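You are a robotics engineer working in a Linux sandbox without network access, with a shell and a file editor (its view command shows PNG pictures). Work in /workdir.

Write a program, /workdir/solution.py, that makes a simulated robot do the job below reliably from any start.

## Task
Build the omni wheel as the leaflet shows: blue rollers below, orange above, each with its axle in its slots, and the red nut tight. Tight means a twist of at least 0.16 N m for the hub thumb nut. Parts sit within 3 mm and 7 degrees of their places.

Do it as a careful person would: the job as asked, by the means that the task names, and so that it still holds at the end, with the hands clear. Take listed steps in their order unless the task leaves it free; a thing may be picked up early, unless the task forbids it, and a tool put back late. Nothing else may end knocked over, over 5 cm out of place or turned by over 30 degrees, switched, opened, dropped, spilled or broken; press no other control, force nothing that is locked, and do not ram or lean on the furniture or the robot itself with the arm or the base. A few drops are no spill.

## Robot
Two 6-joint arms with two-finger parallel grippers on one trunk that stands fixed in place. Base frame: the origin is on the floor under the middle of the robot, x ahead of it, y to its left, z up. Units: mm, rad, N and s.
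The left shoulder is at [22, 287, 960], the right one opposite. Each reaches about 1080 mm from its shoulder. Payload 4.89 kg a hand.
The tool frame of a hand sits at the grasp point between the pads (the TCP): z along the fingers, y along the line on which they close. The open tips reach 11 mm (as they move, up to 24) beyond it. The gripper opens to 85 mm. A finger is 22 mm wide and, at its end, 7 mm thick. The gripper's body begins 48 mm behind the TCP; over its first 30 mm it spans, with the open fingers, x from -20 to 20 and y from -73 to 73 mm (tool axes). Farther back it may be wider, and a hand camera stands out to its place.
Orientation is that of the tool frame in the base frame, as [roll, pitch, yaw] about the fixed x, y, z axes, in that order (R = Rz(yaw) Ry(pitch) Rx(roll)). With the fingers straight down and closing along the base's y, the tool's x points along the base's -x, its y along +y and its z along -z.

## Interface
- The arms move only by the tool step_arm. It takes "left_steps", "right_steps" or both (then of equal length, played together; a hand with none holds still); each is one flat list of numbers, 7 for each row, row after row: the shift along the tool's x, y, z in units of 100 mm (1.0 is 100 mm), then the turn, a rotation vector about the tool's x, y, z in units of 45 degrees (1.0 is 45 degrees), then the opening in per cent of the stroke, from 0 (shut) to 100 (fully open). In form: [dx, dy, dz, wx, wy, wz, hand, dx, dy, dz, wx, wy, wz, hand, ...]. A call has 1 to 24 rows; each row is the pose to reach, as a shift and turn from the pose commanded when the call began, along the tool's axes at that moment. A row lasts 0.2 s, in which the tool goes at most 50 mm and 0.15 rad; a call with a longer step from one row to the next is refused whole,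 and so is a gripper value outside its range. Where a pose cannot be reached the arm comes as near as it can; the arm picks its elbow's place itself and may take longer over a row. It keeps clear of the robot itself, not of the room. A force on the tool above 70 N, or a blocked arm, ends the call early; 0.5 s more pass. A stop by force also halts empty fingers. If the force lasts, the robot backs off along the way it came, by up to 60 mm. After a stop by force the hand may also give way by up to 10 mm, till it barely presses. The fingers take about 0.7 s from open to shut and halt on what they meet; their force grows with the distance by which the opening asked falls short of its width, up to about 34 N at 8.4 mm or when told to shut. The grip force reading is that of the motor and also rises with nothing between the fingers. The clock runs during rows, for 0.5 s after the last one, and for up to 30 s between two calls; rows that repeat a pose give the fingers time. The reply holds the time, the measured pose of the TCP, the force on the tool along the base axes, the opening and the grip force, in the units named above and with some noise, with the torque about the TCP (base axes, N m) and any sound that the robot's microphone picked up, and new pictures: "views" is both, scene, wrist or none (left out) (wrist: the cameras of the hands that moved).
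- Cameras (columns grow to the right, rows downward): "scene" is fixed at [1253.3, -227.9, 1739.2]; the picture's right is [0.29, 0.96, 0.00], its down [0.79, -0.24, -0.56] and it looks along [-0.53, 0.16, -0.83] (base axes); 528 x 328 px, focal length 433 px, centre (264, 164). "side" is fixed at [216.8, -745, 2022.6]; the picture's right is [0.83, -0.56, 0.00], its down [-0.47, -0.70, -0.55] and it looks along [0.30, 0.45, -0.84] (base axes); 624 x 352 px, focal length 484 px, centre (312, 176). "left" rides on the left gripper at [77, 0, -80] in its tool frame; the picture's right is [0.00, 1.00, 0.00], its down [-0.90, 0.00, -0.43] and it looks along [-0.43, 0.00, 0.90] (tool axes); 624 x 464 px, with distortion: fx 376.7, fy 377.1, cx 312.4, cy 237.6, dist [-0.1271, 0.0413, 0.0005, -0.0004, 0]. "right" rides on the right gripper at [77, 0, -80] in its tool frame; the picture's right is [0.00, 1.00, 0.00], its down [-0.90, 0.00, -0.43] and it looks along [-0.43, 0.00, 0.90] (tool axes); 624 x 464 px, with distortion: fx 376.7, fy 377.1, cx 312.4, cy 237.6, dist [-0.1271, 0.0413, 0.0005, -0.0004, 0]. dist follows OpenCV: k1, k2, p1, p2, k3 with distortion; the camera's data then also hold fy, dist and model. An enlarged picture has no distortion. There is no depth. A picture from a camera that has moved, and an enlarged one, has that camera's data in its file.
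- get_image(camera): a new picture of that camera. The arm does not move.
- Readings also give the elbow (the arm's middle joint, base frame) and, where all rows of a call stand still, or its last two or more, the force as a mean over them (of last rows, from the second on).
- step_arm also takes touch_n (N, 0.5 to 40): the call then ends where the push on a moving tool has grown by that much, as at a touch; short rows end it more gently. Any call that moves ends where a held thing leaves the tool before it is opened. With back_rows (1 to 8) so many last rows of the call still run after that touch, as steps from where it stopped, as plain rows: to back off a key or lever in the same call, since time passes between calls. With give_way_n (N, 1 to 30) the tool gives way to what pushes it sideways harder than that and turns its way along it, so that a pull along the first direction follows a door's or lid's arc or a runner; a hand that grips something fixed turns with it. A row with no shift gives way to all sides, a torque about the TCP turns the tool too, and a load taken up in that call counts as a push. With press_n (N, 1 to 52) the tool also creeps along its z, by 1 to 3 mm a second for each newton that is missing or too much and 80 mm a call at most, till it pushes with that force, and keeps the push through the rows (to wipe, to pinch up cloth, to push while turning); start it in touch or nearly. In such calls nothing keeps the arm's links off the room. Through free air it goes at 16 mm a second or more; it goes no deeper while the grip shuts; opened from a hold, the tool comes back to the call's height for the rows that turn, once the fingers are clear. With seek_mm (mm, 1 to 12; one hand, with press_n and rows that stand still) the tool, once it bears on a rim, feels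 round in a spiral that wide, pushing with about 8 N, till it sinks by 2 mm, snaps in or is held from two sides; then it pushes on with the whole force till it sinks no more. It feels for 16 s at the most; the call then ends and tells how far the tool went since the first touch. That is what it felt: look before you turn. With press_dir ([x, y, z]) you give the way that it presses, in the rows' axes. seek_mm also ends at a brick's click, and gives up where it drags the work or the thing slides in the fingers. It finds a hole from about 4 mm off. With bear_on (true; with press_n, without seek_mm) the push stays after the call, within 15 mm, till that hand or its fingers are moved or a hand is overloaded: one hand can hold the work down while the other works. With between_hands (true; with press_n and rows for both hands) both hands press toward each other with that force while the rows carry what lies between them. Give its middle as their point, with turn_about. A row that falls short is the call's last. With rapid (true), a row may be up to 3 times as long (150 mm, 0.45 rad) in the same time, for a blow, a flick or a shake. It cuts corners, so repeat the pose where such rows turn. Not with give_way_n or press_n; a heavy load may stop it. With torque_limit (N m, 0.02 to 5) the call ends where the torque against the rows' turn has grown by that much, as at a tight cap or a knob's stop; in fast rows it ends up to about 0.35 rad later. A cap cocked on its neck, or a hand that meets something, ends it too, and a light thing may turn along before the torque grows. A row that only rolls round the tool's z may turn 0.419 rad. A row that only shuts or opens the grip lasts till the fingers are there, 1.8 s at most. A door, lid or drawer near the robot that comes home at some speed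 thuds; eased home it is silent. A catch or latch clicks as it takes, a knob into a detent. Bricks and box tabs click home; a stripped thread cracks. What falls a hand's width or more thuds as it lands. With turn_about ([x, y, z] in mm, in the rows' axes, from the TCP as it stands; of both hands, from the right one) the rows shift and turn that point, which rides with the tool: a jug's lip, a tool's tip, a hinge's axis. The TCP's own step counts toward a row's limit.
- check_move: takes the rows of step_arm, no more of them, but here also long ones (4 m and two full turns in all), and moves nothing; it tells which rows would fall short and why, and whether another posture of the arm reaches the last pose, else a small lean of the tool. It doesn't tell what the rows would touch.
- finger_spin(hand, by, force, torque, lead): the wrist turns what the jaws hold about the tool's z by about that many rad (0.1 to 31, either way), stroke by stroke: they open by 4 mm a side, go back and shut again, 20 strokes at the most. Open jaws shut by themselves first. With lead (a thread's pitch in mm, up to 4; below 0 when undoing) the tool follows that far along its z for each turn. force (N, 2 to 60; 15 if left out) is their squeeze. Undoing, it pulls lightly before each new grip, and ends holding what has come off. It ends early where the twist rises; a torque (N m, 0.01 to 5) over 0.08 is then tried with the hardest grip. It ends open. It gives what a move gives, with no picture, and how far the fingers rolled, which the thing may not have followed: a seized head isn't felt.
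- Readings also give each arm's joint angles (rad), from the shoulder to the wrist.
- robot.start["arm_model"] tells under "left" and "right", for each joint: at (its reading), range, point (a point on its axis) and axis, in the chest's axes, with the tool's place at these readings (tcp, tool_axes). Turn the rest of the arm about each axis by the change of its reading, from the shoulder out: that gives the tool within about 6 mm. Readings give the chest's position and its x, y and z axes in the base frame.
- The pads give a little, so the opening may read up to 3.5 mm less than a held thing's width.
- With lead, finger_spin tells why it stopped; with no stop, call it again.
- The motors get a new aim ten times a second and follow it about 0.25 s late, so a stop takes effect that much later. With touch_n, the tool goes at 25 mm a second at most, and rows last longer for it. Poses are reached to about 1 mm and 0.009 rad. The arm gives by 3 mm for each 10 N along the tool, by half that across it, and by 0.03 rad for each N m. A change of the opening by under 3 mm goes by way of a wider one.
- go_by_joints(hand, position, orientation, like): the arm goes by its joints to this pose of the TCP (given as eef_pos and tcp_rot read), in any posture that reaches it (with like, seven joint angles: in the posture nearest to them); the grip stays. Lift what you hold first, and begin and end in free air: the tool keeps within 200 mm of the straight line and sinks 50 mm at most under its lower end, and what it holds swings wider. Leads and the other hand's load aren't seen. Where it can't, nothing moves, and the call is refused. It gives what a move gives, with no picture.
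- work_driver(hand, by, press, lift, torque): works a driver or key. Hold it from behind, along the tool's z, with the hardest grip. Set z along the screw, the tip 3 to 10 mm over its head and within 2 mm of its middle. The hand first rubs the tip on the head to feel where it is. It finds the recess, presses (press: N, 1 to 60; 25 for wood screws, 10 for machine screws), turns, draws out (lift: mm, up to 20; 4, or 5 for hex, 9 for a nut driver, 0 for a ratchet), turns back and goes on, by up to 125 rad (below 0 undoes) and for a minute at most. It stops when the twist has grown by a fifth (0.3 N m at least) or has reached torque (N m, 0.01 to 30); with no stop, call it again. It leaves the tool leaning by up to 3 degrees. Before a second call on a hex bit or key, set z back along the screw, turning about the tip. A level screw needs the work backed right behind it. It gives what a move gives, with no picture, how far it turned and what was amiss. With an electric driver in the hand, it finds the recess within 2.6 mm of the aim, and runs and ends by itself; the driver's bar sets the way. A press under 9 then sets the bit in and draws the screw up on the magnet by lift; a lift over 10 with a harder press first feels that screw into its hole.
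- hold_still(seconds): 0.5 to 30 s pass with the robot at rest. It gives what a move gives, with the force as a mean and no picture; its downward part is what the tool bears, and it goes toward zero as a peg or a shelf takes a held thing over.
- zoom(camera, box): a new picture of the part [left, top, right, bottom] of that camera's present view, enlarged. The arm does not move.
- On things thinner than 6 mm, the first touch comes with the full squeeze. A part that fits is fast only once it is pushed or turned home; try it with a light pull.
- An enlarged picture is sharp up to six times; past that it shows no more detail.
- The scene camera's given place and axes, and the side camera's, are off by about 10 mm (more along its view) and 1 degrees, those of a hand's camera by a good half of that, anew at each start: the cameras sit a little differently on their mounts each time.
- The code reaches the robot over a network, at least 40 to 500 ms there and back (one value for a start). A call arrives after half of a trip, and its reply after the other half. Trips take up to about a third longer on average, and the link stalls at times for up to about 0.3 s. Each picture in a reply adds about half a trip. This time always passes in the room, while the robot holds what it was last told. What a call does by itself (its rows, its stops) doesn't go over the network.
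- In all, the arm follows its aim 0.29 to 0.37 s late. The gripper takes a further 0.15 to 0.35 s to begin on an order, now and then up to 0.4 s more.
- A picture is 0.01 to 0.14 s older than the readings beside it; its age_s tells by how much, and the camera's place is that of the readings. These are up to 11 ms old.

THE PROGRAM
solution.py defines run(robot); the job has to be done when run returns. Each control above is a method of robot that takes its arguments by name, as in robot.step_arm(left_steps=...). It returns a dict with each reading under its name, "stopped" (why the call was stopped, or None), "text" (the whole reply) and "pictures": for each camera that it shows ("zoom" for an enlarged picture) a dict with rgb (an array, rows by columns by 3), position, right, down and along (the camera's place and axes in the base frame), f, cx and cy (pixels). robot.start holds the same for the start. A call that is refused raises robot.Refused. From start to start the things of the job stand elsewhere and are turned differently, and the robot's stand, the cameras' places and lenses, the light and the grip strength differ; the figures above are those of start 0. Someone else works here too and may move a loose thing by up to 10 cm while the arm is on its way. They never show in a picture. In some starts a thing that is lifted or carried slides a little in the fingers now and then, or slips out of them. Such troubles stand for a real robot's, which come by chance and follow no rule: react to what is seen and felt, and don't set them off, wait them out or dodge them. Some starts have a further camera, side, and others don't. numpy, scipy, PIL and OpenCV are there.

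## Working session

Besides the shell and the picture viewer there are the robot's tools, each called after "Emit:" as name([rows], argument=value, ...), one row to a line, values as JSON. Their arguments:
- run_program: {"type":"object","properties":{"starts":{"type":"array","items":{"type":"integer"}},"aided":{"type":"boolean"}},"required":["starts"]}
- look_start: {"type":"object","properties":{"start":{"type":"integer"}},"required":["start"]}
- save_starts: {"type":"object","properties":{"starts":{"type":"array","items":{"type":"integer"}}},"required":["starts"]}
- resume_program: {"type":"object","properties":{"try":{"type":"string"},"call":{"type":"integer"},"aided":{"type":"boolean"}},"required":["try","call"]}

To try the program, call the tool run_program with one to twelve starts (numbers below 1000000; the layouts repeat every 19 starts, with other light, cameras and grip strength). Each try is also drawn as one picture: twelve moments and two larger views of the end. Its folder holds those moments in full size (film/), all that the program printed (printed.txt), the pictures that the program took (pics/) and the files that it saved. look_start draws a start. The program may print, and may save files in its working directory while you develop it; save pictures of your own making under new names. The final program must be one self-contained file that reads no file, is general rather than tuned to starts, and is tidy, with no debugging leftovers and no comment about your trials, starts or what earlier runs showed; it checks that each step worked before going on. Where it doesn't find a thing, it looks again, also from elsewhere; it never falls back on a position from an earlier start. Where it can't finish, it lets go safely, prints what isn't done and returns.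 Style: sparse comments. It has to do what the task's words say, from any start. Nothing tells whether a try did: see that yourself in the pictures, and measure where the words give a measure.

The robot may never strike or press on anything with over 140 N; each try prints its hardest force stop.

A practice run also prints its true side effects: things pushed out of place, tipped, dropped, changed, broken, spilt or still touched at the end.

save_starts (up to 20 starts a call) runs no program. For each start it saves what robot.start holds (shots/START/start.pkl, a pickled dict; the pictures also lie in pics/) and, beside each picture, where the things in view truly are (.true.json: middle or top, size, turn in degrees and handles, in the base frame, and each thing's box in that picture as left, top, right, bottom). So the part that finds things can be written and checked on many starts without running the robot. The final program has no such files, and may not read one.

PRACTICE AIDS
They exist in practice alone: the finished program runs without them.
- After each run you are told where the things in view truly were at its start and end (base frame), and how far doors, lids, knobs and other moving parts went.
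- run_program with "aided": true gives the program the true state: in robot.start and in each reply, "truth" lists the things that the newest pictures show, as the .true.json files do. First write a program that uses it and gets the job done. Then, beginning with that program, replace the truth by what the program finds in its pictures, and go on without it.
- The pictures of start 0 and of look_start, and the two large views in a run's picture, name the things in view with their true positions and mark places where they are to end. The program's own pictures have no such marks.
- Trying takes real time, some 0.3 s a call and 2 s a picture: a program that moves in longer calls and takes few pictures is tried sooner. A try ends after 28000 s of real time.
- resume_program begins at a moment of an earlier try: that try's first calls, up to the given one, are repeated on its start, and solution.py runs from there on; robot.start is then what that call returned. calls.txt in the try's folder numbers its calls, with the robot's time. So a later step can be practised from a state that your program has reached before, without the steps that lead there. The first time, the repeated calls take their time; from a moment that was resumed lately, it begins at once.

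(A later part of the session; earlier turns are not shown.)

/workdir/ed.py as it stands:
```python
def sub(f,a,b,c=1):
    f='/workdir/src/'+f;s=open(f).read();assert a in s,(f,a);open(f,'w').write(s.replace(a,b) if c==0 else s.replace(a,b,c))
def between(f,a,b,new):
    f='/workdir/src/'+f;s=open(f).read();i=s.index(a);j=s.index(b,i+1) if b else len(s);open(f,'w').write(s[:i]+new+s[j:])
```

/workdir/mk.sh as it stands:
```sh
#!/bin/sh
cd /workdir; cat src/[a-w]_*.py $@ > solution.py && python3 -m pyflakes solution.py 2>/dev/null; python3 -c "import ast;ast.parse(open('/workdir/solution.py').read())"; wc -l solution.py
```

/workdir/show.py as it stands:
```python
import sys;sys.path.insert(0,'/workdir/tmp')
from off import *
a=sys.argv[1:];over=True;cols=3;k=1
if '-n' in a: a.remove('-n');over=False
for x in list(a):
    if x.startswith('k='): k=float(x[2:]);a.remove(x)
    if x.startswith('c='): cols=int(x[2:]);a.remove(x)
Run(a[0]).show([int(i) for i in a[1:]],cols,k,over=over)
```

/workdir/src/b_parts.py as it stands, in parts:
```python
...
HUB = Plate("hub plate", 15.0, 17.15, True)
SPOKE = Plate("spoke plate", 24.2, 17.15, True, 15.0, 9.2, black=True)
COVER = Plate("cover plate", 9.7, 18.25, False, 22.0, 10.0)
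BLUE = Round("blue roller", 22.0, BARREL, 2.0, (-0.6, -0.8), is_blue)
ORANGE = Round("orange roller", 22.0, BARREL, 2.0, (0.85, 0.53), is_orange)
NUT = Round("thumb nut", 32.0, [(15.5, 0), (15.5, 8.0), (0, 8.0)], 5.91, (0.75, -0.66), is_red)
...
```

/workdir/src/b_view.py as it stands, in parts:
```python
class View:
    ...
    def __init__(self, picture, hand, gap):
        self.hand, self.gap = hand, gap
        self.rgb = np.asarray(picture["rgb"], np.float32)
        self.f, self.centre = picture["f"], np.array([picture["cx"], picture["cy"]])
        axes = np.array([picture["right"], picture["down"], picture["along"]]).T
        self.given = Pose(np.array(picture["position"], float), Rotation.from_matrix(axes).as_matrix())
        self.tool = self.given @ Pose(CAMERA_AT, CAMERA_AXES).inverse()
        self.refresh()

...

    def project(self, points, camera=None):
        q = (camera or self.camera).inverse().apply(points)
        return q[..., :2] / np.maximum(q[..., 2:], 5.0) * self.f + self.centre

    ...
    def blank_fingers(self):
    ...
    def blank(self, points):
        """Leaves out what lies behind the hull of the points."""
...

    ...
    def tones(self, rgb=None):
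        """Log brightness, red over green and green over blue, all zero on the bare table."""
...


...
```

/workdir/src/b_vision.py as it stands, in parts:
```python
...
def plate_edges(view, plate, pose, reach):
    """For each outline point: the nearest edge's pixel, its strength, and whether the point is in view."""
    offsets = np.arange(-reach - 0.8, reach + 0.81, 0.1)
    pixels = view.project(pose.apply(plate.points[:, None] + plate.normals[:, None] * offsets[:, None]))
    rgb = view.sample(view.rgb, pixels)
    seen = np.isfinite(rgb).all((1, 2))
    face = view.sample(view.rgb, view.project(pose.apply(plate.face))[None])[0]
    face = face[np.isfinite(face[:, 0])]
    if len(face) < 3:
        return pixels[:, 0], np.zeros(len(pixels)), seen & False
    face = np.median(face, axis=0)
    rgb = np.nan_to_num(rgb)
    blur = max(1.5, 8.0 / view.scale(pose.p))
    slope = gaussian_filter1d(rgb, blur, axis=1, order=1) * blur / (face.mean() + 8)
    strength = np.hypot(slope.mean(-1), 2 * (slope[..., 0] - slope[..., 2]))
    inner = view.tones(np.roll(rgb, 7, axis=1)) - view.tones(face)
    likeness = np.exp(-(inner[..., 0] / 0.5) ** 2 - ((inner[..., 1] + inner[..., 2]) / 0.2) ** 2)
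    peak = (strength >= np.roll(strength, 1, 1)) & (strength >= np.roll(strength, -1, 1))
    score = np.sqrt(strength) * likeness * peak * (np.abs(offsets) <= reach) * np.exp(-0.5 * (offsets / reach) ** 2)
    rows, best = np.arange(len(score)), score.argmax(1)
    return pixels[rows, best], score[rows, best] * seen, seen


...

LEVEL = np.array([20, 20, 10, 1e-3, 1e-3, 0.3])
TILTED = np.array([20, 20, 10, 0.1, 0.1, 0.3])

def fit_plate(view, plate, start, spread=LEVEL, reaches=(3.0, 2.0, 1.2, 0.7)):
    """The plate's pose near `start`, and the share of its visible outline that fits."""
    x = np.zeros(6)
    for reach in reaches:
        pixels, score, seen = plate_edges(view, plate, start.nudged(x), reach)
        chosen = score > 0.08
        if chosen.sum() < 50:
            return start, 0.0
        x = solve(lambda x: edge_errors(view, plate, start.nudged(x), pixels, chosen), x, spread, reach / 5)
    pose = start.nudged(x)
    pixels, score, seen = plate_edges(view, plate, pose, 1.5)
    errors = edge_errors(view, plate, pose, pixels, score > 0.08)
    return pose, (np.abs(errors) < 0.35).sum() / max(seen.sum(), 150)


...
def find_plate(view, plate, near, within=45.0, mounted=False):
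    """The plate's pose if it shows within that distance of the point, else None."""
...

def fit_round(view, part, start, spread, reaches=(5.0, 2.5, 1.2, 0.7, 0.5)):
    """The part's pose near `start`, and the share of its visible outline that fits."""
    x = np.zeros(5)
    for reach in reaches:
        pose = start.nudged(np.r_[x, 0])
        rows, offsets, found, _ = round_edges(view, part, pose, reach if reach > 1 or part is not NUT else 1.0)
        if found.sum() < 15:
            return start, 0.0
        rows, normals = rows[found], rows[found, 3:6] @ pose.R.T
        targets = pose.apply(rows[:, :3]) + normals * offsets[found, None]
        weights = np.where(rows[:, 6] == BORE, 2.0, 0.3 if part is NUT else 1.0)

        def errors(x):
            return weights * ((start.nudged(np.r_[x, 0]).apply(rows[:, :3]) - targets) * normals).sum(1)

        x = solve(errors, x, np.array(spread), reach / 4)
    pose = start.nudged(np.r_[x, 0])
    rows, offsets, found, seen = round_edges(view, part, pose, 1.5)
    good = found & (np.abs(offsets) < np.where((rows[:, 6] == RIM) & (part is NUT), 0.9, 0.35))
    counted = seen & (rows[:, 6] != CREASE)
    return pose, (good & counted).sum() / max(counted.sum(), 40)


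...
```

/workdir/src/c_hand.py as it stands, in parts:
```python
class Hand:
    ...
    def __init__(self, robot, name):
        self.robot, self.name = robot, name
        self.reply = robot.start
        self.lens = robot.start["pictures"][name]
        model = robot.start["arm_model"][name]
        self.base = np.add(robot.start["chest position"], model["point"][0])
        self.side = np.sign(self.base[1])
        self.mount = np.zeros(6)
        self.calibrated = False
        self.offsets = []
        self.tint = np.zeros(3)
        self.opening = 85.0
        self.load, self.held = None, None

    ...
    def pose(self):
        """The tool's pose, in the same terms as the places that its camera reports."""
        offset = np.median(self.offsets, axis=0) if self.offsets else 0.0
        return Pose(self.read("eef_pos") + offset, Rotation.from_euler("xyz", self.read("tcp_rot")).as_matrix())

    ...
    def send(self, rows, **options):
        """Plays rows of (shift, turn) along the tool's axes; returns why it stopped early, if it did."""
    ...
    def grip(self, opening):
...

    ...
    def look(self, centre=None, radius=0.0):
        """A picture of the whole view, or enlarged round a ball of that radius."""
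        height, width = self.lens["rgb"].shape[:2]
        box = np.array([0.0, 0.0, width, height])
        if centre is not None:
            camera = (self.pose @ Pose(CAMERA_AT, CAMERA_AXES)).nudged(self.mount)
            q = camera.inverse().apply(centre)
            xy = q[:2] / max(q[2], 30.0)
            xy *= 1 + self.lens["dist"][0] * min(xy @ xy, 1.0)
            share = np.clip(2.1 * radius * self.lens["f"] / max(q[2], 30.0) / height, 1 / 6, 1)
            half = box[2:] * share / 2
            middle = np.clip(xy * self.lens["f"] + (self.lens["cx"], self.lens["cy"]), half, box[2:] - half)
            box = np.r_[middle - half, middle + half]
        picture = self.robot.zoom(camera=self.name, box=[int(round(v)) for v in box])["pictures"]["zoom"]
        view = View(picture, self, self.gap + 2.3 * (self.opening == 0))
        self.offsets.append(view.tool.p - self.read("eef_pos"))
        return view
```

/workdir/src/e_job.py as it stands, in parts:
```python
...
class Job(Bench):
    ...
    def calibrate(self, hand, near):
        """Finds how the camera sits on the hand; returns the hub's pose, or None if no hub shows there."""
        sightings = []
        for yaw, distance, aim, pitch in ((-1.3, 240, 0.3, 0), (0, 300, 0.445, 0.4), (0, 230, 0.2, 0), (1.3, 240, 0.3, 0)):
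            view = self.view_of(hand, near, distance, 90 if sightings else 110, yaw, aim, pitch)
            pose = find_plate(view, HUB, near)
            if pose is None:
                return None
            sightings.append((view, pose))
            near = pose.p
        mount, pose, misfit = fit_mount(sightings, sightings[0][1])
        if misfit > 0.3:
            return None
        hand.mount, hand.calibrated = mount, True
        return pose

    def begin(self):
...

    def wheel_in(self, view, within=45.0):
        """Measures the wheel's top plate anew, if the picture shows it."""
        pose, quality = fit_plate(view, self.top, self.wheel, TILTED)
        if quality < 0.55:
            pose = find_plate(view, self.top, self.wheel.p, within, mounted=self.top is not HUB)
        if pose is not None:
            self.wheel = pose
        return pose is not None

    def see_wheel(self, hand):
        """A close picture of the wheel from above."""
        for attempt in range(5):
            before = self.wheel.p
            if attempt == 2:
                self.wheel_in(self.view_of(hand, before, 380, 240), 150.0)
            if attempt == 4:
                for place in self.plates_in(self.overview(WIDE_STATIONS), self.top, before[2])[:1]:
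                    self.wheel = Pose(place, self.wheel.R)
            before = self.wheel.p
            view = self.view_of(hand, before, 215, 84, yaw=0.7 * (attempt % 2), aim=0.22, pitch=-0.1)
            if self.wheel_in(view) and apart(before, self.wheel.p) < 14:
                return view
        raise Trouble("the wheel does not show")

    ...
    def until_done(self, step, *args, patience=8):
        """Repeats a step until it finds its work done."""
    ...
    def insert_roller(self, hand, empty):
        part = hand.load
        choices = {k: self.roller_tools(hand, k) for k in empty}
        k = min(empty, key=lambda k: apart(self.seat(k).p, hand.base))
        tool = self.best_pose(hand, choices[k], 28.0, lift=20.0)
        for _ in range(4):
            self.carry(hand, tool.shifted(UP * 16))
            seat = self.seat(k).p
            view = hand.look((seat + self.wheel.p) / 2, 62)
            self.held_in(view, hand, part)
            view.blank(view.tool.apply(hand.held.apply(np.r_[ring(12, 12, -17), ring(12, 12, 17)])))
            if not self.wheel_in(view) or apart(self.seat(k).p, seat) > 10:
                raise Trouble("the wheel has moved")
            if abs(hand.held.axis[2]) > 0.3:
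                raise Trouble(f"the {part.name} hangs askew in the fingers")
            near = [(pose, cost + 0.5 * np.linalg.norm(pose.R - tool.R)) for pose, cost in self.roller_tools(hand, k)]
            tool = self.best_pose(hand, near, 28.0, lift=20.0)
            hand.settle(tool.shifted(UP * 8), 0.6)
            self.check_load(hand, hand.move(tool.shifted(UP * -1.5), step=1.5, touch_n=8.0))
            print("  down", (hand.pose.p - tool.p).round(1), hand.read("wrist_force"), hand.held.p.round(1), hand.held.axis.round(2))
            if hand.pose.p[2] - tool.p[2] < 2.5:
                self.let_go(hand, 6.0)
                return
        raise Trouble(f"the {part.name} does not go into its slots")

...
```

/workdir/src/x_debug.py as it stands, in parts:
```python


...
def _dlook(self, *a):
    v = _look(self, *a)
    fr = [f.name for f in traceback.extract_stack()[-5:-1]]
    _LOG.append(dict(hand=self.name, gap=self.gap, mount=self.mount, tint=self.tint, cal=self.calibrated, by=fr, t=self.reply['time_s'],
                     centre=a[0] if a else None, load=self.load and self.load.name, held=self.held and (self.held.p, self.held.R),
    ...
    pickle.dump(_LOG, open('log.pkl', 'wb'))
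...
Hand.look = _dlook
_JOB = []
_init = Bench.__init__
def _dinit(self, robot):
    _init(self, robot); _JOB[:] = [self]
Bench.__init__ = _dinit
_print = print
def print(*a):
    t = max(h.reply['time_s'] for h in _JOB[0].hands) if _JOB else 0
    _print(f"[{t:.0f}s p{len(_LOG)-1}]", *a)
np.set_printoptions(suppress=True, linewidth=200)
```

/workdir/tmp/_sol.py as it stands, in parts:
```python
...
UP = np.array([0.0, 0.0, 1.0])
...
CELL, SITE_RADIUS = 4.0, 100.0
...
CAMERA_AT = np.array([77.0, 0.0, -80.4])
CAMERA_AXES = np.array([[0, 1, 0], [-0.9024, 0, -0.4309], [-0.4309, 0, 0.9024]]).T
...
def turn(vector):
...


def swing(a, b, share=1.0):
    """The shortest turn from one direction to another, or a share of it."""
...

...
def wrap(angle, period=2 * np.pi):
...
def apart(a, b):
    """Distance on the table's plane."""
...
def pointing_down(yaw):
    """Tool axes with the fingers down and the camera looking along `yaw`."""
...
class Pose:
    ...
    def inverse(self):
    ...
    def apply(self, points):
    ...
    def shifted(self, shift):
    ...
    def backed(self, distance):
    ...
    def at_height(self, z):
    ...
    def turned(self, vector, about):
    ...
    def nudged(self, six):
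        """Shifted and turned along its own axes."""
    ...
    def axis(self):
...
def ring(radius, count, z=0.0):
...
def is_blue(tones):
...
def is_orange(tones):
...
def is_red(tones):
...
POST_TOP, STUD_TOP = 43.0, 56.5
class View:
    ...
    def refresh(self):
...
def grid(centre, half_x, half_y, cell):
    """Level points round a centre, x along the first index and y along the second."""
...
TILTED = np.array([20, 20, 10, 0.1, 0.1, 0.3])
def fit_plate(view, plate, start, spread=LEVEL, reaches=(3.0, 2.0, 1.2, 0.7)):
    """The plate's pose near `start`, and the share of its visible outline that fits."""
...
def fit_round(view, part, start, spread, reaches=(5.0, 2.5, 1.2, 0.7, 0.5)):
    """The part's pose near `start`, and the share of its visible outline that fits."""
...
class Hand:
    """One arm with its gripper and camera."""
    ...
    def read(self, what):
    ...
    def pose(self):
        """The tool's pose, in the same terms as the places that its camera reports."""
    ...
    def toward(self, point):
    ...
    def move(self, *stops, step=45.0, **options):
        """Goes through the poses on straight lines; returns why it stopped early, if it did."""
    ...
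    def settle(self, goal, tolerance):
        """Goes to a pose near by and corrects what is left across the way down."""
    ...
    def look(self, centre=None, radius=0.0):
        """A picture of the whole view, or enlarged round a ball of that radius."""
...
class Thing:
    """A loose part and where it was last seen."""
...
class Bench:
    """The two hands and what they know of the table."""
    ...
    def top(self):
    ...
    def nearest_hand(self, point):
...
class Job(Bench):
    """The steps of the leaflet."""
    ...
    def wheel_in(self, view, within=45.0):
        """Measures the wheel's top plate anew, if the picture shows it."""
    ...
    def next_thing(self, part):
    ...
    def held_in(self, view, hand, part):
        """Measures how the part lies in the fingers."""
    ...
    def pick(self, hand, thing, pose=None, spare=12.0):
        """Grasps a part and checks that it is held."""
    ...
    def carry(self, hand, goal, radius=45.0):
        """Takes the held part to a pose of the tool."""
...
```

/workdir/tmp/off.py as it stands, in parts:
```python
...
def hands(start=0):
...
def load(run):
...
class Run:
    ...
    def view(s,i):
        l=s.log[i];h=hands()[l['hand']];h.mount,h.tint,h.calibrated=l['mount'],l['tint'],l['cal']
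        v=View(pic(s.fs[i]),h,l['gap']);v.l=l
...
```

```bash
cd /workdir; sed -i 's/"spoke plate", 24.2/"spoke plate", 23.8/' src/b_parts.py
python3 - <<'EOF'
s=open('/workdir/src/x_debug.py').read()
s=s[:s.index('_JOB = []')]+'''_JOB = []
class _Count:
    def __init__(self, robot):
        self._r, self.calls = robot, 0
    def __getattr__(self, name):
        f = getattr(self._r, name)
        if name in ('start', 'Refused'):
            return f
        def g(**k):
            self.calls += 1
            return f(**k)
        return g
_init = Bench.__init__
def _dinit(self, robot):
    _init(self, _Count(robot)); _JOB[:] = [self]
Bench.__init__ = _dinit
_until = Job.until_done
def _duntil(self, step, *a, **k):
    _until(self, step, *a, **k)
    st = dict(table=self.table, bare=self.bare, things=[(t.part.name, t.place) for t in self.things], stack=[p.name for p in self.stack],
              wheel=(self.wheel.p, self.wheel.R), hands=[{k: v for k, v in h.__dict__.items() if k not in ('robot', 'held', 'load')} for h in self.hands])
    pickle.dump(st, open(f'state{self.robot.calls}.pkl', 'wb'))
    print('done', step.__name__, *[x.name for x in a if hasattr(x, 'name')])
Job.until_done = _duntil
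def resume(robot, path):
    st = pickle.load(open(path, 'rb'))
    parts = {p.name: p for p in (HUB, SPOKE, COVER, BLUE, ORANGE, NUT)}
    job = Job.__new__(Job); job.robot = _Count(robot); _JOB[:] = [job]
    job.hands = []
    for d in st['hands']:
        h = Hand.__new__(Hand); h.__dict__.update(d); h.robot, h.load, h.held = job.robot, None, None; job.hands.append(h)
    job.table, job.bare, job.wheel, job.seated = st['table'], st['bare'], Pose(*st['wheel']), {}
    job.cells = grid(np.array([750.0, 0.0, 0.0]), 400, 760, CELL)
    job.things = [Thing(parts[n], p) for n, p in st['things']]; job.stack = [parts[n] for n in st['stack']]
    return job
_print = print
def print(*a):
    t = max(h.reply['time_s'] for h in _JOB[0].hands) if _JOB else 0
    _print(f"[{t:.0f}s c{_JOB[0].robot.calls} p{len(_LOG)-1}]", *a)
np.set_printoptions(suppress=True, linewidth=200)
'''
open('/workdir/src/x_debug.py','w').write(s)
EOF
./mk.sh src/x_debug.py
```

```text
1343 solution.py
```

Emit:
run_program(starts=[4])

```text
start 4: the program ran to its end; ended at 489 s after 258 calls; force stops 0; side effects: none; picture: runs/008_start4/film.png
truly, at the start (base frame, mm): hub plate middle [649.0, -37.0, 776.0], turned -99.0 degrees; black spoke plate middle [821.0, 136.0, 764.0], turned -2.0 degrees; cover plate middle [813.0, -280.0, 758.0], turned -93.0 degrees; blue roller middle [815.0, 386.0, 751.0], turned -17.0 degrees; blue roller middle [819.0, 290.0, 759.0], turned -33.0 degrees; blue roller middle [762.0, -477.0, 751.0], turned -119.0 degrees; blue roller middle [702.0, -534.0, 751.0], turned 77.0 degrees; blue roller middle [580.0, 181.0, 751.0], turned 143.0 degrees; orange roller middle [570.0, -156.0, 751.0], turned -137.0 degrees; orange roller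 middle [705.0, 194.0, 759.0], turned 152.0 degrees; orange roller middle [576.0, 102.0, 751.0], turned -90.0 degrees; orange roller middle [563.0, -218.0, 751.0], turned -166.0 degrees; orange roller middle [865.0, -136.0, 751.0], turned -43.0 degrees; hub thumb nut middle [571.0, -392.0, 748.0], turned 151.0 degrees; omni cover board middle [748.0, -310.0, 746.0], turned -90.0 degrees; omni spoke board middle [751.0, 188.0, 746.0], turned -85.0 degrees
truly, at the end (base frame, mm): hub plate middle [650.0, -35.0, 776.0], turned -98.0 degrees; black spoke plate middle [649.0, -37.0, 771.0], turned -26.0 degrees; cover plate middle [649.0, -38.0, 788.0], turned -98.0 degrees; blue roller middle [686.0, 1.0, 752.0], turned -134.0 degrees; blue roller middle [598.0, -46.0, 752.0], turned -170.0 degrees; blue roller middle [642.0, -89.0, 752.0], turned -99.0 degrees; blue roller middle [696.0, -60.0, 752.0], turned 154.0 degrees; blue roller middle [625.0, 9.0, 752.0], turned 118.0 degrees; orange roller middle [613.0, -74.0, 775.0], turned -134.0 degrees; orange roller middle [656.0, 15.0, 775.0], turned 82.0 degrees; orange roller middle [602.0, -13.0, 775.0], turned 154.0 degrees; orange roller middle [674.0, -83.0, 775.0], turned 117.0 degrees; orange roller middle [700.0, -27.0, 775.0], turned 10.0 degrees; hub thumb nut middle [571.0, -392.0, 748.0], turned 151.0 degrees; omni spoke board middle [751.0, 188.0, 746.0], turned -85.0 degrees; omni wheel leaflet middle [1009.0, -9.0, 873.0], turned -90.0 degrees

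[150s c77 p23]   down [ 0.5 -0.2 -0.2] [-2.3 -1.3  4. ] [-0.2  0.5 17.5] [ 1.    0.01 -0.  ]
[157s c81 p24]   pockets 2:-0.5/-0.4/-0.3/z0.4,-0.6/q0.79 3:-0.5/-0.1/-0.3/z-0.2,0.2/q0.91 1:0.1/0.3/0.1/z-1.3,-2.7/q0.94
[182s c93 p27]   down [ 0.9 -0.3  0. ] [ 0.2 -0.5  0.8] [-1.5 -0.2 17.4] [-1.   -0.05  0.  ]
[188s c97 p28]   pockets 1:-0.3/-0.5/0.6/z0.5,0.7/q0.93 2:-0.5/-0.4/-0.2/z0.3,-0.1/q0.88 0:0.7/0.3/-0.1/z-0.4,-0.8/q0.88 3:-0.7/-0.3/-0.6/z1.6,0.7/q0.84
[212s c109 p31]   down [-0.4  0.6 -0.6] [-0.7 -0.3  2.3] [ 0.7  0.3 18.4] [1.   0.06 0.01]
[218s c113 p32]   pockets 2:-0.4/-0.5/-0.3/z0.4,-0.6/q0.79 3:-0.5/-0.1/-0.3/z0.5,0.4/q0.86 1:-0.2/0.0/0.1/z-0.8,-1.9/q0.93 4:0.4/0.2/-0.2/z-1.9,-0.7/q0.94 0:0.7/0.4/-0.3/z-0.1,-1.3/q0.85
[218s c113 p32] done rollers_in blue roller
[249s c127 p36]   down [-0.2 -0.7 -0.2] [ 0.1 -0.1  0.4] [ 0.1 -0.1 25.2] [ 0.001 -0.004 -1.   ]
[254s c131 p37]   plate [-0.55 -0.22 23.7 ] -36.0 [ 0.002 -0.001  1.   ]
[254s c131 p37] done plate_on spoke plate
[256s c133 p38]   pockets
[283s c148 p41]   down [ 0.4 -0.1  0.9] [-1.6  0.3  3.6] [-0.4  0.5 16. ] [ 1.    0.02 -0.02]
[290s c152 p42]   pockets 3:-0.3/-0.0/0.1/z-0.3,0.7/q0.75
[315s c164 p45]   down [ 0.2  0.9 -1. ] [-0.4 -0.3  2.8] [-0.2 -0.2 16.5] [1.   0.01 0.  ]
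[322s c168 p46]   pockets 2:0.1/0.1/-0.8/z0.4,-0.1/q0.78 3:-0.2/-0.1/0.3/z-0.2,0.4/q0.85
[347s c180 p49]   down [0.8 0.6 0.5] [-2.8  0.3  5.3] [ 0.6  0.6 17.2] [-1.   -0.01  0.01]
[353s c184 p50]   pockets 3:-0.4/-0.2/0.0/z1.0,1.1/q0.68 2:0.0/0.3/-0.7/z0.8,-0.2/q0.92 4:-0.3/0.1/0.3/z1.5,2.1/q0.86
[373s c194 p53] trying again: the wheel has moved
[390s c202 p54]   pockets 2:0.0/0.1/-0.7/z0.3,0.1/q0.83 3:-0.3/-0.1/0.3/z-0.1,0.2/q0.93 4:0.0/0.6/0.6/z0.2,0.1/q0.75
[411s c215 p57]   down [ 0.2 -0.1  0.4] [-0.8  0.6  2.4] [-0.2 -0.3 15.8] [ 1.    0.03 -0.01]
[419s c220 p58]   pockets 2:0.1/0.1/-0.8/z0.1,-0.3/q0.78 1:-0.2/-0.3/0.3/z0.2,0.3/q0.88 3:-0.3/-0.1/0.3/z-0.1,0.2/q0.88 4:-0.4/0.5/0.4/z1.1,0.4/q0.71
[448s c235 p61]   down [-0.3  0.2  1. ] [-1.2 -0.3  3.7] [ 0.2  0.7 16.5] [ 1.    0.01 -0.01]
[457s c240 p62]   pockets 3:-0.4/-0.3/0.0/z1.7,1.8/q0.60 2:-0.0/0.1/-0.7/z1.1,0.4/q0.88 4:-0.2/0.1/0.4/z1.2,1.9/q0.89 1:-0.5/0.1/0.3/z0.7,0.2/q0.82 0:-1.0/-0.9/0.4/z2.0,1.9/q0.75
[457s c240 p62] done rollers_in orange roller
[482s c254 p66]   down [-0.3  0.9  0.1] [ 1.1 -0.4  2.3] [ 2.6  0.4 23.9] [ 0.005  0.003 -1.   ]
[488s c258 p67]   plate [-0.29  0.45  9.93] 0.4 [0.    0.005 1.   ]
[488s c258 p67] done plate_on cover plate
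```

```bash
cd /workdir; grep -v pockets runs/008_start4/printed.txt | head -30; ls runs/008_start4
```

```text
[84s c42 p15]   down [-0.3  0.  -0. ] [-0.6  0.   1.9] [ 0.8 -0.2 17.5] [-1.   -0.02 -0.  ]
[115s c58 p19]   down [ 0.4  0.3 -0.4] [-0.9 -0.3  3.5] [ 0.  -0.3 17.4] [-1.    0.01 -0.05]
[150s c77 p23]   down [ 0.5 -0.2 -0.2] [-2.3 -1.3  4. ] [-0.2  0.5 17.5] [ 1.    0.01 -0.  ]
[182s c93 p27]   down [ 0.9 -0.3  0. ] [ 0.2 -0.5  0.8] [-1.5 -0.2 17.4] [-1.   -0.05  0.  ]
[212s c109 p31]   down [-0.4  0.6 -0.6] [-0.7 -0.3  2.3] [ 0.7  0.3 18.4] [1.   0.06 0.01]
[218s c113 p32] done rollers_in blue roller
[249s c127 p36]   down [-0.2 -0.7 -0.2] [ 0.1 -0.1  0.4] [ 0.1 -0.1 25.2] [ 0.001 -0.004 -1.   ]
[254s c131 p37]   plate [-0.55 -0.22 23.7 ] -36.0 [ 0.002 -0.001  1.   ]
[254s c131 p37] done plate_on spoke plate
[283s c148 p41]   down [ 0.4 -0.1  0.9] [-1.6  0.3  3.6] [-0.4  0.5 16. ] [ 1.    0.02 -0.02]
[315s c164 p45]   down [ 0.2  0.9 -1. ] [-0.4 -0.3  2.8] [-0.2 -0.2 16.5] [1.   0.01 0.  ]
[347s c180 p49]   down [0.8 0.6 0.5] [-2.8  0.3  5.3] [ 0.6  0.6 17.2] [-1.   -0.01  0.01]
[373s c194 p53] trying again: the wheel has moved
[411s c215 p57]   down [ 0.2 -0.1  0.4] [-0.8  0.6  2.4] [-0.2 -0.3 15.8] [ 1.    0.03 -0.01]
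[448s c235 p61]   down [-0.3  0.2  1. ] [-1.2 -0.3  3.7] [ 0.2  0.7 16.5] [ 1.    0.01 -0.01]
[457s c240 p62] done rollers_in orange roller
[482s c254 p66]   down [-0.3  0.9  0.1] [ 1.1 -0.4  2.3] [ 2.6  0.4 23.9] [ 0.005  0.003 -1.   ]
[488s c258 p67]   plate [-0.29  0.45  9.93] 0.4 [0.    0.005 1.   ]
[488s c258 p67] done plate_on cover plate
calls.txt
film
film.png
log.pkl
pics
printed.txt
solution.py
state113.pkl
state131.pkl
state240.pkl
state258.pkl
```

```bash
cd /workdir; python3 show.py 008 53 62 66 67 c=2; cat > tmp/t8.py <<'EOF'
from off import *
R=Run('008')
for i in (41,45,49,53,57,61,38,42,46,50,54,58,62):
    v=R.view(i);v.gap+=2.3*(v.load is not None);v.refresh()
    p,q=fit_plate(v,SPOKE,v.wheel,TILTED);print(i,v.l['hand'],p.p,p.axis*1000,round(np.degrees(p.yaw),2),round(q,2))
EOF
python3 tmp/t8.py
```

```text
41 right [645.87 -37.62 776.64] [  3.58   3.21 999.99] 9.6 0.73
45 left [647.11 -35.5  779.22] [ 12.89 -36.96 999.23] 9.54 0.54
49 right [648.62 -37.18 776.62] [  0.76   4.44 999.99] 9.69 0.66
53 left [649.57 -37.02 777.53] [ 51.67  -6.72 998.64] 9.78 0.47
57 left [649.24 -36.59 779.69] [   2.67    1.09 1000.  ] 10.04 0.7
61 right [648.05 -37.83 776.64] [  -0.86    0.1  1000.  ] 10.19 0.68
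38 left [646.51 -37.65 779.18] [   2.47   -1.75 1000.  ] 9.48 0.88
42 right [646.31 -36.36 776.51] [  6.64   8.26 999.94] 10.13 0.78
46 left [649.59 -37.06 779.26] [  2.64  -2.07 999.99] 9.51 0.82
50 right [648.43 -37.3  776.62] [ 10.11   7.44 999.92] 10.2 0.73
54 left [649.55 -36.78 779.52] [   1.65   -0.32 1000.  ] 10.08 0.83
58 left [649.56 -37.08 779.51] [   2.36   -1.28 1000.  ] 10.03 0.81
62 right [647.67 -37.98 776.35] [  5.08   5.56 999.97] 10.14 0.65
```

View /workdir/tmp/m1.png

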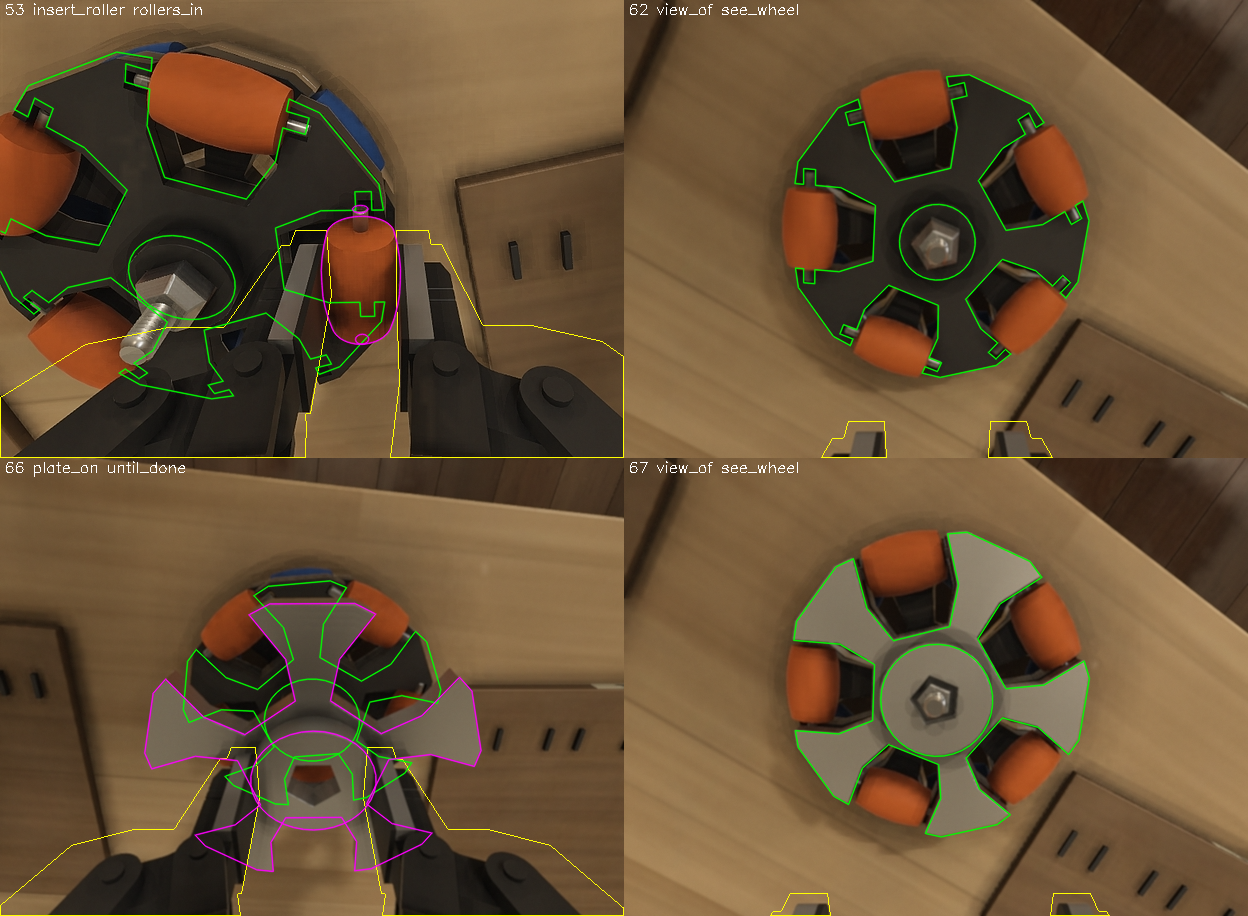

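```bash
cd /workdir; cat > tmp/x_nut.py <<'EOF'


def run(robot):
    job = resume(robot, '/workdir/runs/008_start4/state258.pkl')
    robot = job.robot
    thing = job.next_thing(NUT); hand = job.nearest_hand(thing.place)
    job.pick(hand, thing)
    print('gap', hand.gap, hand.held.p, hand.held.axis)
    def goal(yaw):
        R = pointing_down(yaw); now = R @ hand.held.axis
        R = swing(now * np.sign(now[2]), UP) @ R
        return Pose(job.wheel.at_height(job.hub_height + STUD_TOP + 8).p - R @ hand.held.p, R)
    yaw = hand.toward(job.wheel.p)
    job.carry(hand, goal(yaw).shifted(UP * 8))
    view = hand.look(job.wheel.p + UP * 15, 70)
    job.held_in(view, hand, NUT); print('held', hand.held.p, hand.held.axis, job.wheel_in(view), job.wheel.p)
    tool = goal(yaw)
    hand.settle(tool.shifted(UP * 4), 0.5)
    print(hand.move(tool.shifted(UP * -8), step=1.0, touch_n=4.0), (hand.pose.p - tool.p).round(1), hand.read('wrist_force'))
    hand.look(job.wheel.p + UP * 15, 70)
    for by in (3.0, 6.0, 31.0, 31.0):
        hand.reply = robot.finger_spin(hand=hand.name, by=by, lead=1.25)
        print(by, (hand.pose.p - tool.p).round(1), hand.reply['text'], {k: v for k, v in hand.reply.items() if not k.startswith(('left', 'right', 'chest')) and k != 'text'})
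        hand.opening = hand.gap
        view = hand.look(job.wheel.p + UP * 15, 70)
        p, q = fit_round(view, NUT, hand.pose @ hand.held, (4, 4, 4, .3, .3))
        print(job.wheel_in(view), job.wheel.p.round(1), np.degrees(job.wheel.yaw).round(1), 'nut', (p.p - job.wheel.p).round(1), p.axis.round(2), q)
EOF
./mk.sh src/x_debug.py tmp/x_nut.py
```

```text
1370 solution.py
```

Emit:
resume_program(try="008_start4", call=258)

```text
start 4: the program ran to its end; ended at 542 s after 22 calls; force stops 0; side effects: none; picture: runs/009_start4/film.png
truly, at the start (base frame, mm): hub plate middle [649.0, -37.0, 776.0], turned -99.0 degrees; black spoke plate middle [821.0, 136.0, 764.0], turned -2.0 degrees; cover plate middle [813.0, -280.0, 758.0], turned -93.0 degrees; blue roller middle [815.0, 386.0, 751.0], turned -17.0 degrees; blue roller middle [819.0, 290.0, 759.0], turned -33.0 degrees; blue roller middle [762.0, -477.0, 751.0], turned -119.0 degrees; blue roller middle [702.0, -534.0, 751.0], turned 77.0 degrees; blue roller middle [580.0, 181.0, 751.0], turned 143.0 degrees; orange roller middle [570.0, -156.0, 751.0], turned -137.0 degrees; orange roller middle [705.0, 194.0, 759.0], turned 152.0 degrees; orange roller middle [576.0, 102.0, 751.0], turned -90.0 degrees; orange roller middle [563.0, -218.0, 751.0], turned -166.0 degrees; orange roller middle [865.0, -136.0, 751.0], turned -43.0 degrees; hub thumb nut middle [571.0, -392.0, 748.0], turned 151.0 degrees; omni cover board middle [748.0, -310.0, 746.0], turned -90.0 degrees; omni spoke board middle [751.0, 188.0, 746.0], turned -85.0 degrees
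truly, at the end (base frame, mm): hub plate middle [649.0, -37.0, 776.0], turned -100.0 degrees; black spoke plate middle [821.0, 136.0, 764.0], turned -2.0 degrees; cover plate middle [813.0, -280.0, 758.0], turned -93.0 degrees; blue roller middle [687.0, -2.0, 752.0], turned -136.0 degrees; blue roller middle [597.0, -45.0, 752.0], turned -172.0 degrees; blue roller middle [639.0, -90.0, 752.0], turned -100.0 degrees; blue roller middle [699.0, -65.0, 756.0], turned 153.0 degrees; blue roller middle [626.0, 9.0, 752.0], turned 116.0 degrees; orange roller middle [570.0, -156.0, 751.0], turned -137.0 degrees; orange roller middle [705.0, 194.0, 759.0], turned 152.0 degrees; orange roller middle [576.0, 102.0, 751.0], turned -90.0 degrees; orange roller middle [563.0, -218.0, 751.0], turned -166.0 degrees; orange roller middle [865.0, -136.0, 751.0], turned -43.0 degrees; hub thumb nut middle [645.0, -2.0, 766.0], turned 1.0 degrees; omni spoke board middle [751.0, 188.0, 746.0], turned -85.0 degrees; omni cover board middle [748.0, -310.0, 746.0], turned -90.0 degrees
1.0]]
fingers rolled: 0.0
strokes: 0
stopped: the jaws are shut, and hold nothing {'stopped': 'the jaws are shut, and hold nothing', 'time_s': 534.4, 'fingers rolled': 0.0, 'strokes': 0, 'pictures': {}}
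[534s c18 p5] False [647.6 -37.2 786.5] 10.5 nut [-1.4  1.5 29.7] [-0.    0.01  1.  ] 0.0
[538s c19 p5] 31.0 [-1.5  0.4 -2. ] time_s: 538.1
left_eef_pos: [502.2, 439.5, 1026.6]
left_tcp_rot: [3.14, -0.007, 3.136]
left_wrist_force: [-0.4, 0.0, -0.2]
left_mean force: [0.02, 0.1, -0.07]
left_ft_torque: [0.04, 0.01, -0.03]
left_finger_gap: 28.1
left_gripper_force: 0.0
left_joint angles: [-0.349, -0.122, 0.0, 1.984, 1.857, 1.576, -0.353]
left_elbow: [13.4, 394.4, 1385.5]
right_eef_pos: [648.8, -35.6, 835.6]
right_tcp_rot: [-3.138, -0.009, 3.025]
right_wrist_force: [0.0, -0.4, -0.1]
right_mean force: [0.06, 0.08, 0.02]
right_ft_torque: [0.0, 0.03, 0.02]
right_finger_gap: 0.2
right_gripper_force: 20.8
right_joint angles: [0.386, 0.672, 0.0, 1.478, 2.142, 1.569, 0.503]
right_elbow: [303.5, -312.4, 1290.4]
chest position: [-0.0, 0.1, 959.8]
chest axes: [[1.0, 0.0, 0.0], [0.0, 1.0, 0.0], [0.0, 0.0, 1.0]]
fingers rolled: 0.0
strokes: 0
stopped: the jaws are shut, and hold nothing {'stopped': 'the jaws are shut, and hold nothing', 'time_s': 538.1, 'fingers rolled': 0.0, 'strokes': 0, 'pictures': {}}
[538s c20 p6] False [647.6 -37.2 786.5] 10.5 nut [-1.4  1.5 29.7] [-0.    0.01  1.  ] 0.0
[542s c21 p6] 31.0 [-1.5  0.5 -2.1] time_s: 541.8
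left_eef_pos: [502.2, 439.5, 1026.6]
left_tcp_rot: [3.14, -0.007, 3.136]
left_wrist_force: [0.5, -0.5, 0.4]
left_mean force: [0.06, 0.0, 0.11]
left_ft_torque: [0.0, 0.0, -0.01]
left_finger_gap: 28.1
left_gripper_force: 0.0
left_joint angles: [-0.349, -0.122, 0.0, 1.984, 1.857, 1.576, -0.353]
left_elbow: [13.4, 394.4, 1385.5]
right_eef_pos: [648.8, -35.6, 835.6]
right_tcp_rot: [-3.138, -0.009, 3.025]
right_wrist_force: [-0.3, 0.3, 0.0]
right_mean force: [-0.01, 0.03, -0.07]
right_ft_torque: [0.0, -0.02, 0.0]
right_finger_gap: 0.2
right_gripper_force: 20.7
right_joint angles: [0.386, 0.672, 0.0, 1.478, 2.142, 1.569, 0.503]
right_elbow: [303.5, -312.4, 1290.4]
chest position: [-0.0, 0.1, 959.8]
chest axes: [[1.0, 0.0, 0.0], [0.0, 1.0, 0.0], [0.0, 0.0, 1.0]]
fingers rolled: 0.0
strokes: 0
stopped: the jaws are shut, and hold nothing {'stopped': 'the jaws are shut, and hold nothing', 'time_s': 541.8, 'fingers rolled': 0.0, 'strokes': 0, 'pictures': {}}
[542s c22 p7] False [647.6 -37.2 786.5] 10.5 nut [-1.4  1.5 29.6] [-0.    0.01  1.  ] 0.0
```

```bash
cd /workdir; cat runs/009*/printed.txt | grep -v -E '^(left|chest|right_(joint|elbow))' | cut -c1-420 | head -70
```

```text
[497s c7 p1] gap 31.8 [ 0.69488817 -0.         19.51488999] [ 0.00498344  0.00044256 -0.99998748]
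[501s c9 p2] held [ 1.51252395  0.46042379 19.22890799] [ 0.0102332   0.00385583 -0.99994078] False [647.56451702 -37.15124642 786.46409714]
[509s c13 p2] stopped in row 7 (right hand): the force on the tool changed by as much as was asked; the commanded pose now lies on the row's line, as far along as the tool got [-0.7  0.9  0.9] [ 0.3  0.  -0.3]
[531s c15 p3] 3.0 [-1.6  0.4 -2. ] time_s: 531.0
right_eef_pos: [648.8, -35.6, 835.6]
right_tcp_rot: [-3.138, -0.009, 3.025]
right_wrist_force: [0.8, 0.7, 0.2]
right_mean force: [0.09, -0.03, 0.13]
right_ft_torque: [-0.01, -0.02, 0.02]
right_finger_gap: 0.2
right_gripper_force: 21.9
fingers rolled: 2.793
strokes: 2
stopped: the grip shut on nothing {'stopped': 'the grip shut on nothing', 'time_s': 531.0, 'fingers rolled': 2.793, 'strokes': 2, 'pictures': {}}
[531s c16 p4] False [647.6 -37.2 786.5] 10.5 nut [-1.4  1.5 29.7] [-0.    0.01  1.  ] 0.0
[534s c17 p4] 6.0 [-1.5  0.4 -2. ] time_s: 534.4
right_eef_pos: [648.8, -35.6, 835.6]
right_tcp_rot: [-3.138, -0.009, 3.025]
right_wrist_force: [0.2, -0.3, -0.3]
right_mean force: [-0.04, -0.12, -0.11]
right_ft_torque: [0.02, -0.03, 0.0]
right_finger_gap: 0.2
right_gripper_force: 20.8
fingers rolled: 0.0
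strokes: 0
stopped: the jaws are shut, and hold nothing {'stopped': 'the jaws are shut, and hold nothing', 'time_s': 534.4, 'fingers rolled': 0.0, 'strokes': 0, 'pictures': {}}
[534s c18 p5] False [647.6 -37.2 786.5] 10.5 nut [-1.4  1.5 29.7] [-0.    0.01  1.  ] 0.0
[538s c19 p5] 31.0 [-1.5  0.4 -2. ] time_s: 538.1
right_eef_pos: [648.8, -35.6, 835.6]
right_tcp_rot: [-3.138, -0.009, 3.025]
right_wrist_force: [0.0, -0.4, -0.1]
right_mean force: [0.06, 0.08, 0.02]
right_ft_torque: [0.0, 0.03, 0.02]
right_finger_gap: 0.2
right_gripper_force: 20.8
fingers rolled: 0.0
strokes: 0
stopped: the jaws are shut, and hold nothing {'stopped': 'the jaws are shut, and hold nothing', 'time_s': 538.1, 'fingers rolled': 0.0, 'strokes': 0, 'pictures': {}}
[538s c20 p6] False [647.6 -37.2 786.5] 10.5 nut [-1.4  1.5 29.7] [-0.    0.01  1.  ] 0.0
[542s c21 p6] 31.0 [-1.5  0.5 -2.1] time_s: 541.8
right_eef_pos: [648.8, -35.6, 835.6]
right_tcp_rot: [-3.138, -0.009, 3.025]
right_wrist_force: [-0.3, 0.3, 0.0]
right_mean force: [-0.01, 0.03, -0.07]
right_ft_torque: [0.0, -0.02, 0.0]
right_finger_gap: 0.2
right_gripper_force: 20.7
fingers rolled: 0.0
strokes: 0
stopped: the jaws are shut, and hold nothing {'stopped': 'the jaws are shut, and hold nothing', 'time_s': 541.8, 'fingers rolled': 0.0, 'strokes': 0, 'pictures': {}}
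[542s c22 p7] False [647.6 -37.2 786.5] 10.5 nut [-1.4  1.5 29.6] [-0.    0.01  1.  ] 0.0
```

```bash
cd /workdir; python3 - <<'EOF'
import pickle
s=pickle.load(open('shots/4/start.pkl','rb'))
print(s['arm_model']['right']['range'], s['arm_model']['right']['at'])
from ed import *
sub('c_hand.py','''        self.mount = np.zeros(6)
''','''        self.mount, self.bias = np.zeros(6), np.zeros(3)
''')
sub('c_hand.py','''        offset = np.median(self.offsets, axis=0) if self.offsets else 0.0
''','''        offset = self.bias + (np.median(self.offsets, axis=0) if self.offsets else 0.0)
''')
sub('c_hand.py','self.offsets.append(view.tool.p - self.read("eef_pos"))','self.offsets.append(view.tool.p - self.bias - self.read("eef_pos"))')
between('b_view.py','        self.given = ','    def project(','''        self.reported = Pose(np.array(picture["position"], float), Rotation.from_matrix(axes).as_matrix())
        self.refresh()

    def refresh(self):
        self.given = self.reported.shifted(self.hand.bias)
        self.tool = self.given @ Pose(CAMERA_AT, CAMERA_AXES).inverse()
        self.camera = self.given.nudged(self.hand.mount)
        self.free = np.ones(self.rgb.shape[:2], np.uint8)
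        self.blank_fingers()

''')
sub('e_job.py','''                    if pose is None:
                        break
                    self.wheel, place = pose, pose.p
''','''                    if pose is None:
                        break
                    if self.wheel is not None and apart(pose.p, self.wheel.p) < 5:
                        hand.bias += self.wheel.p - pose.p
                    else:
                        self.wheel = pose
                    place = pose.p
''')
between('e_job.py','    def wheel_in(','    def see_wheel(','''    def wheel_in(self, view, within=45.0, spread=TILTED):
        """Measures the wheel's top plate anew, if the picture shows it."""
        foot = self.wheel.shifted(self.wheel.axis * (self.top.boss_height + 4))
        view.blank(np.r_[foot.apply(ring(9, 5)), foot.at_height(self.hub_height + POST_TOP).apply(ring(9, 5))])
        pose, quality = fit_plate(view, self.top, self.wheel, spread)
        if quality < 0.5:
            view.refresh()
            pose = find_plate(view, self.top, self.wheel.p, within, mounted=self.top is not HUB)
        if pose is not None:
            self.wheel = pose
        return pose is not None

''')
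sub('e_job.py','if not self.wheel_in(view) or','if not self.wheel_in(view, spread=RESTING) or')
sub('b_vision.py','LEVEL = np.array([20, 20, 10, 1e-3, 1e-3, 0.3])','RESTING = np.array([20, 20, 0.4, 2e-3, 2e-3, 0.3])')
sub('b_vision.py','spread=LEVEL, reaches','spread, reaches')
sub('b_vision.py','''    inner = view.tones(np.roll(rgb, 7, axis=1)) - view.tones(face)
''','''    inner = view.tones(np.roll(rgb, 7, axis=1))
    middle = inner[:, len(offsets) // 2]
    seen &= ~(is_blue(middle) | is_orange(middle) | is_red(middle))
    inner = inner - view.tones(face)
''')
sub('x_debug.py',"mount=self.mount,","mount=self.mount, bias=self.bias.copy(),")
sub('x_debug.py',"gap=self.gap,","gap=v.gap,")
s=open('tmp/off.py').read().replace("l['mount'],l['tint'],l['cal']","l['mount'],l['tint'],l['cal'];h.bias=l.get('bias',np.zeros(3))");open('tmp/off.py','w').write(s)
EOF
cat > tmp/t8.py <<'EOF'
from off import *
R=Run('008')
for i in (41,45,49,53,57,61,38,42,46,50,54,58,62):
    v=R.view(i);v.gap+=2.3*(v.load is not None);v.refresh()
    w=v.wheel.at_height(779.3 if v.l['hand']=='left' else 776.55);w=Pose(w.p,turn(UP*w.yaw))
    foot=w.shifted(UP*13);v.blank(np.r_[foot.apply(ring(9, 5)), foot.at_height(798).apply(ring(9, 5))])
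    if v.load: v.blank(v.tool.apply(v.held.apply(np.r_[ring(12, 12, -17), ring(12, 12, 17)])))
    p,q=fit_plate(v,SPOKE,w,RESTING if v.load else TILTED);print(i,v.l['hand'],p.p,p.axis*1000,round(np.degrees(p.yaw),2),round(q,2))
EOF
python3 tmp/t8.py
cat > tmp/x_nut.py <<'EOF'


def brief(r):
    return {k: v for k, v in r.items() if not k.startswith(('left', 'right', 'chest')) and k not in ('text', 'pictures', 'time_s') and v is not None}


def run(robot):
    job = Job(robot); job.seated = {}
    robot = job.robot
    job.begin()
    variant = int(job.wheel.p[0] > 700) + int(job.wheel.p[0] > 740)
    job.until_done(job.plate_on, SPOKE)
    job.until_done(job.plate_on, COVER)
    thing = job.next_thing(NUT); hand = job.nearest_hand(thing.place)
    job.see_wheel(hand)
    job.pick(hand, thing)
    def goal(yaw):
        R = pointing_down(yaw); now = R @ hand.held.axis
        R = swing(now * np.sign(now[2]), UP) @ R
        return Pose(job.wheel.at_height(job.hub_height + STUD_TOP + 8).p - R @ hand.held.p, R)
    def st(tag):
        n = (hand.pose @ hand.held).p - job.wheel.at_height(job.hub_height + STUD_TOP + 8).p
        print(tag, n.round(1), 'F', hand.read('wrist_force'), hand.reply.get(hand.name + '_mean force'), 'T', hand.read('ft_torque'), 'g', hand.gap, str(brief(hand.reply))[:230])
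    def lookat():
        view = hand.look(job.wheel.p + UP * 15, 70)
        p, q = fit_round(view, NUT, hand.pose @ hand.held, (4, 4, 4, .3, .3))
        print('   look', job.wheel_in(view, spread=RESTING), job.wheel.p.round(1), np.degrees(job.wheel.yaw).round(1), 'nut', (p.p - job.wheel.p).round(1), p.axis.round(2), round(q, 2))
    yaw = hand.toward(job.wheel.p) + 2.7
    job.carry(hand, goal(yaw).shifted(UP * 8))
    view = hand.look(job.wheel.p + UP * 15, 70)
    job.held_in(view, hand, NUT); print('variant', variant, 'held', hand.held.p.round(1), hand.held.axis.round(3), job.wheel_in(view, spread=RESTING), job.wheel.p.round(1))
    tool = goal(yaw)
    hand.settle(tool.shifted(UP * 4), 0.5)
    hand.move(tool.shifted(UP * -8), step=1.0, touch_n=3.0); st('touch')
    if variant == 1:
        hand.send([np.zeros(6)] * 6, press_n=8.0, seek_mm=2.0); st('seek')
    for k in range(3):
        p0 = hand.pose; c = (p0 @ hand.held).p
        hand.move(*[p0.turned(UP * -a, c) for a in np.arange(1, 15) * 0.128], press_n=5.0); st('turn')
    lookat()
    hand.move(hand.pose.shifted(UP * 3.5), step=1.0); hand.send([np.zeros(6)] * 4); st('pull')
    hand.move(hand.pose.shifted(UP * -2.0), step=1.0); st('back')
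    for by in (31.0, 31.0, 31.0, 31.0):
        hand.reply = robot.finger_spin(hand=hand.name, by=by, lead=1.25); hand.opening = hand.gap
        st('spin'); lookat()
        if hand.reply['stopped']: break
    for limit in (0.2, 0.35, 0.6):
        hand.opening = 44; c = job.wheel.at_height(job.wheel.p[2] + 18).p
        hand.move(Pose(c + UP * 20, pointing_down(hand.toward(c) + 2.0))); hand.grip(0)
        hand.send([np.zeros(6)] * 10, press_n=25.0); st('press')
        hand.send([np.r_[0, 0, 0, 0, 0, 0.06 * k] for k in range(1, 25)], press_n=25.0, torque_limit=limit); st(f'limit {limit} yaw {wrap(hand.pose.yaw - np.pi - hand.toward(c) - 2.0):.2f}')
        hand.send([np.zeros(6)] * 3); st('still')
        hand.grip(44); lookat()
    hand.move(hand.pose.backed(60))
EOF
./mk.sh src/x_debug.py tmp/x_nut.py
```

```text
[[-2.96706, 2.96706], [-1.65806, 1.95477], [0.0, 0.0], [0.03491, 2.86234], [-1.15192, 4.76475], [-2.96706, 2.96706], [-3.05433, 3.05433]] [-0.12043, 0.29566, 0.0, 1.58773, 1.88478, 1.57341, -0.12095]
41 right [645.93 -37.62 776.53] [   1.75    1.74 1000.  ] 9.64 0.86
45 left [647.37 -35.86 779.82] [  -0.83    1.25 1000.  ] 10.01 0.89
49 right [648.65 -37.09 776.51] [  -0.29    2.19 1000.  ] 9.69 0.8
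53 left [649.62 -36.91 779.36] [   0.67    0.77 1000.  ] 10.06 0.87
57 left [649.24 -36.63 779.67] [   0.73    0.48 1000.  ] 10.07 0.86
61 right [648.03 -37.81 776.59] [  -0.12    0.17 1000.  ] 10.19 0.8
38 left [646.51 -37.64 779.16] [   1.55   -0.67 1000.  ] 9.48 0.9
42 right [646.27 -36.36 776.47] [  3.77   7.9  999.96] 10.11 0.78
46 left [649.59 -37.05 779.26] [  3.04  -1.18 999.99] 9.51 0.84
50 right [648.4  -37.3  776.58] [  7.58   6.51 999.95] 10.2 0.73
54 left [649.55 -36.78 779.52] [   1.91   -0.36 1000.  ] 10.08 0.86
58 left [649.55 -37.07 779.48] [   1.58   -0.37 1000.  ] 10.02 0.84
62 right [647.67 -37.99 776.35] [  5.14   5.85 999.97] 10.13 0.69
1408 solution.py
```

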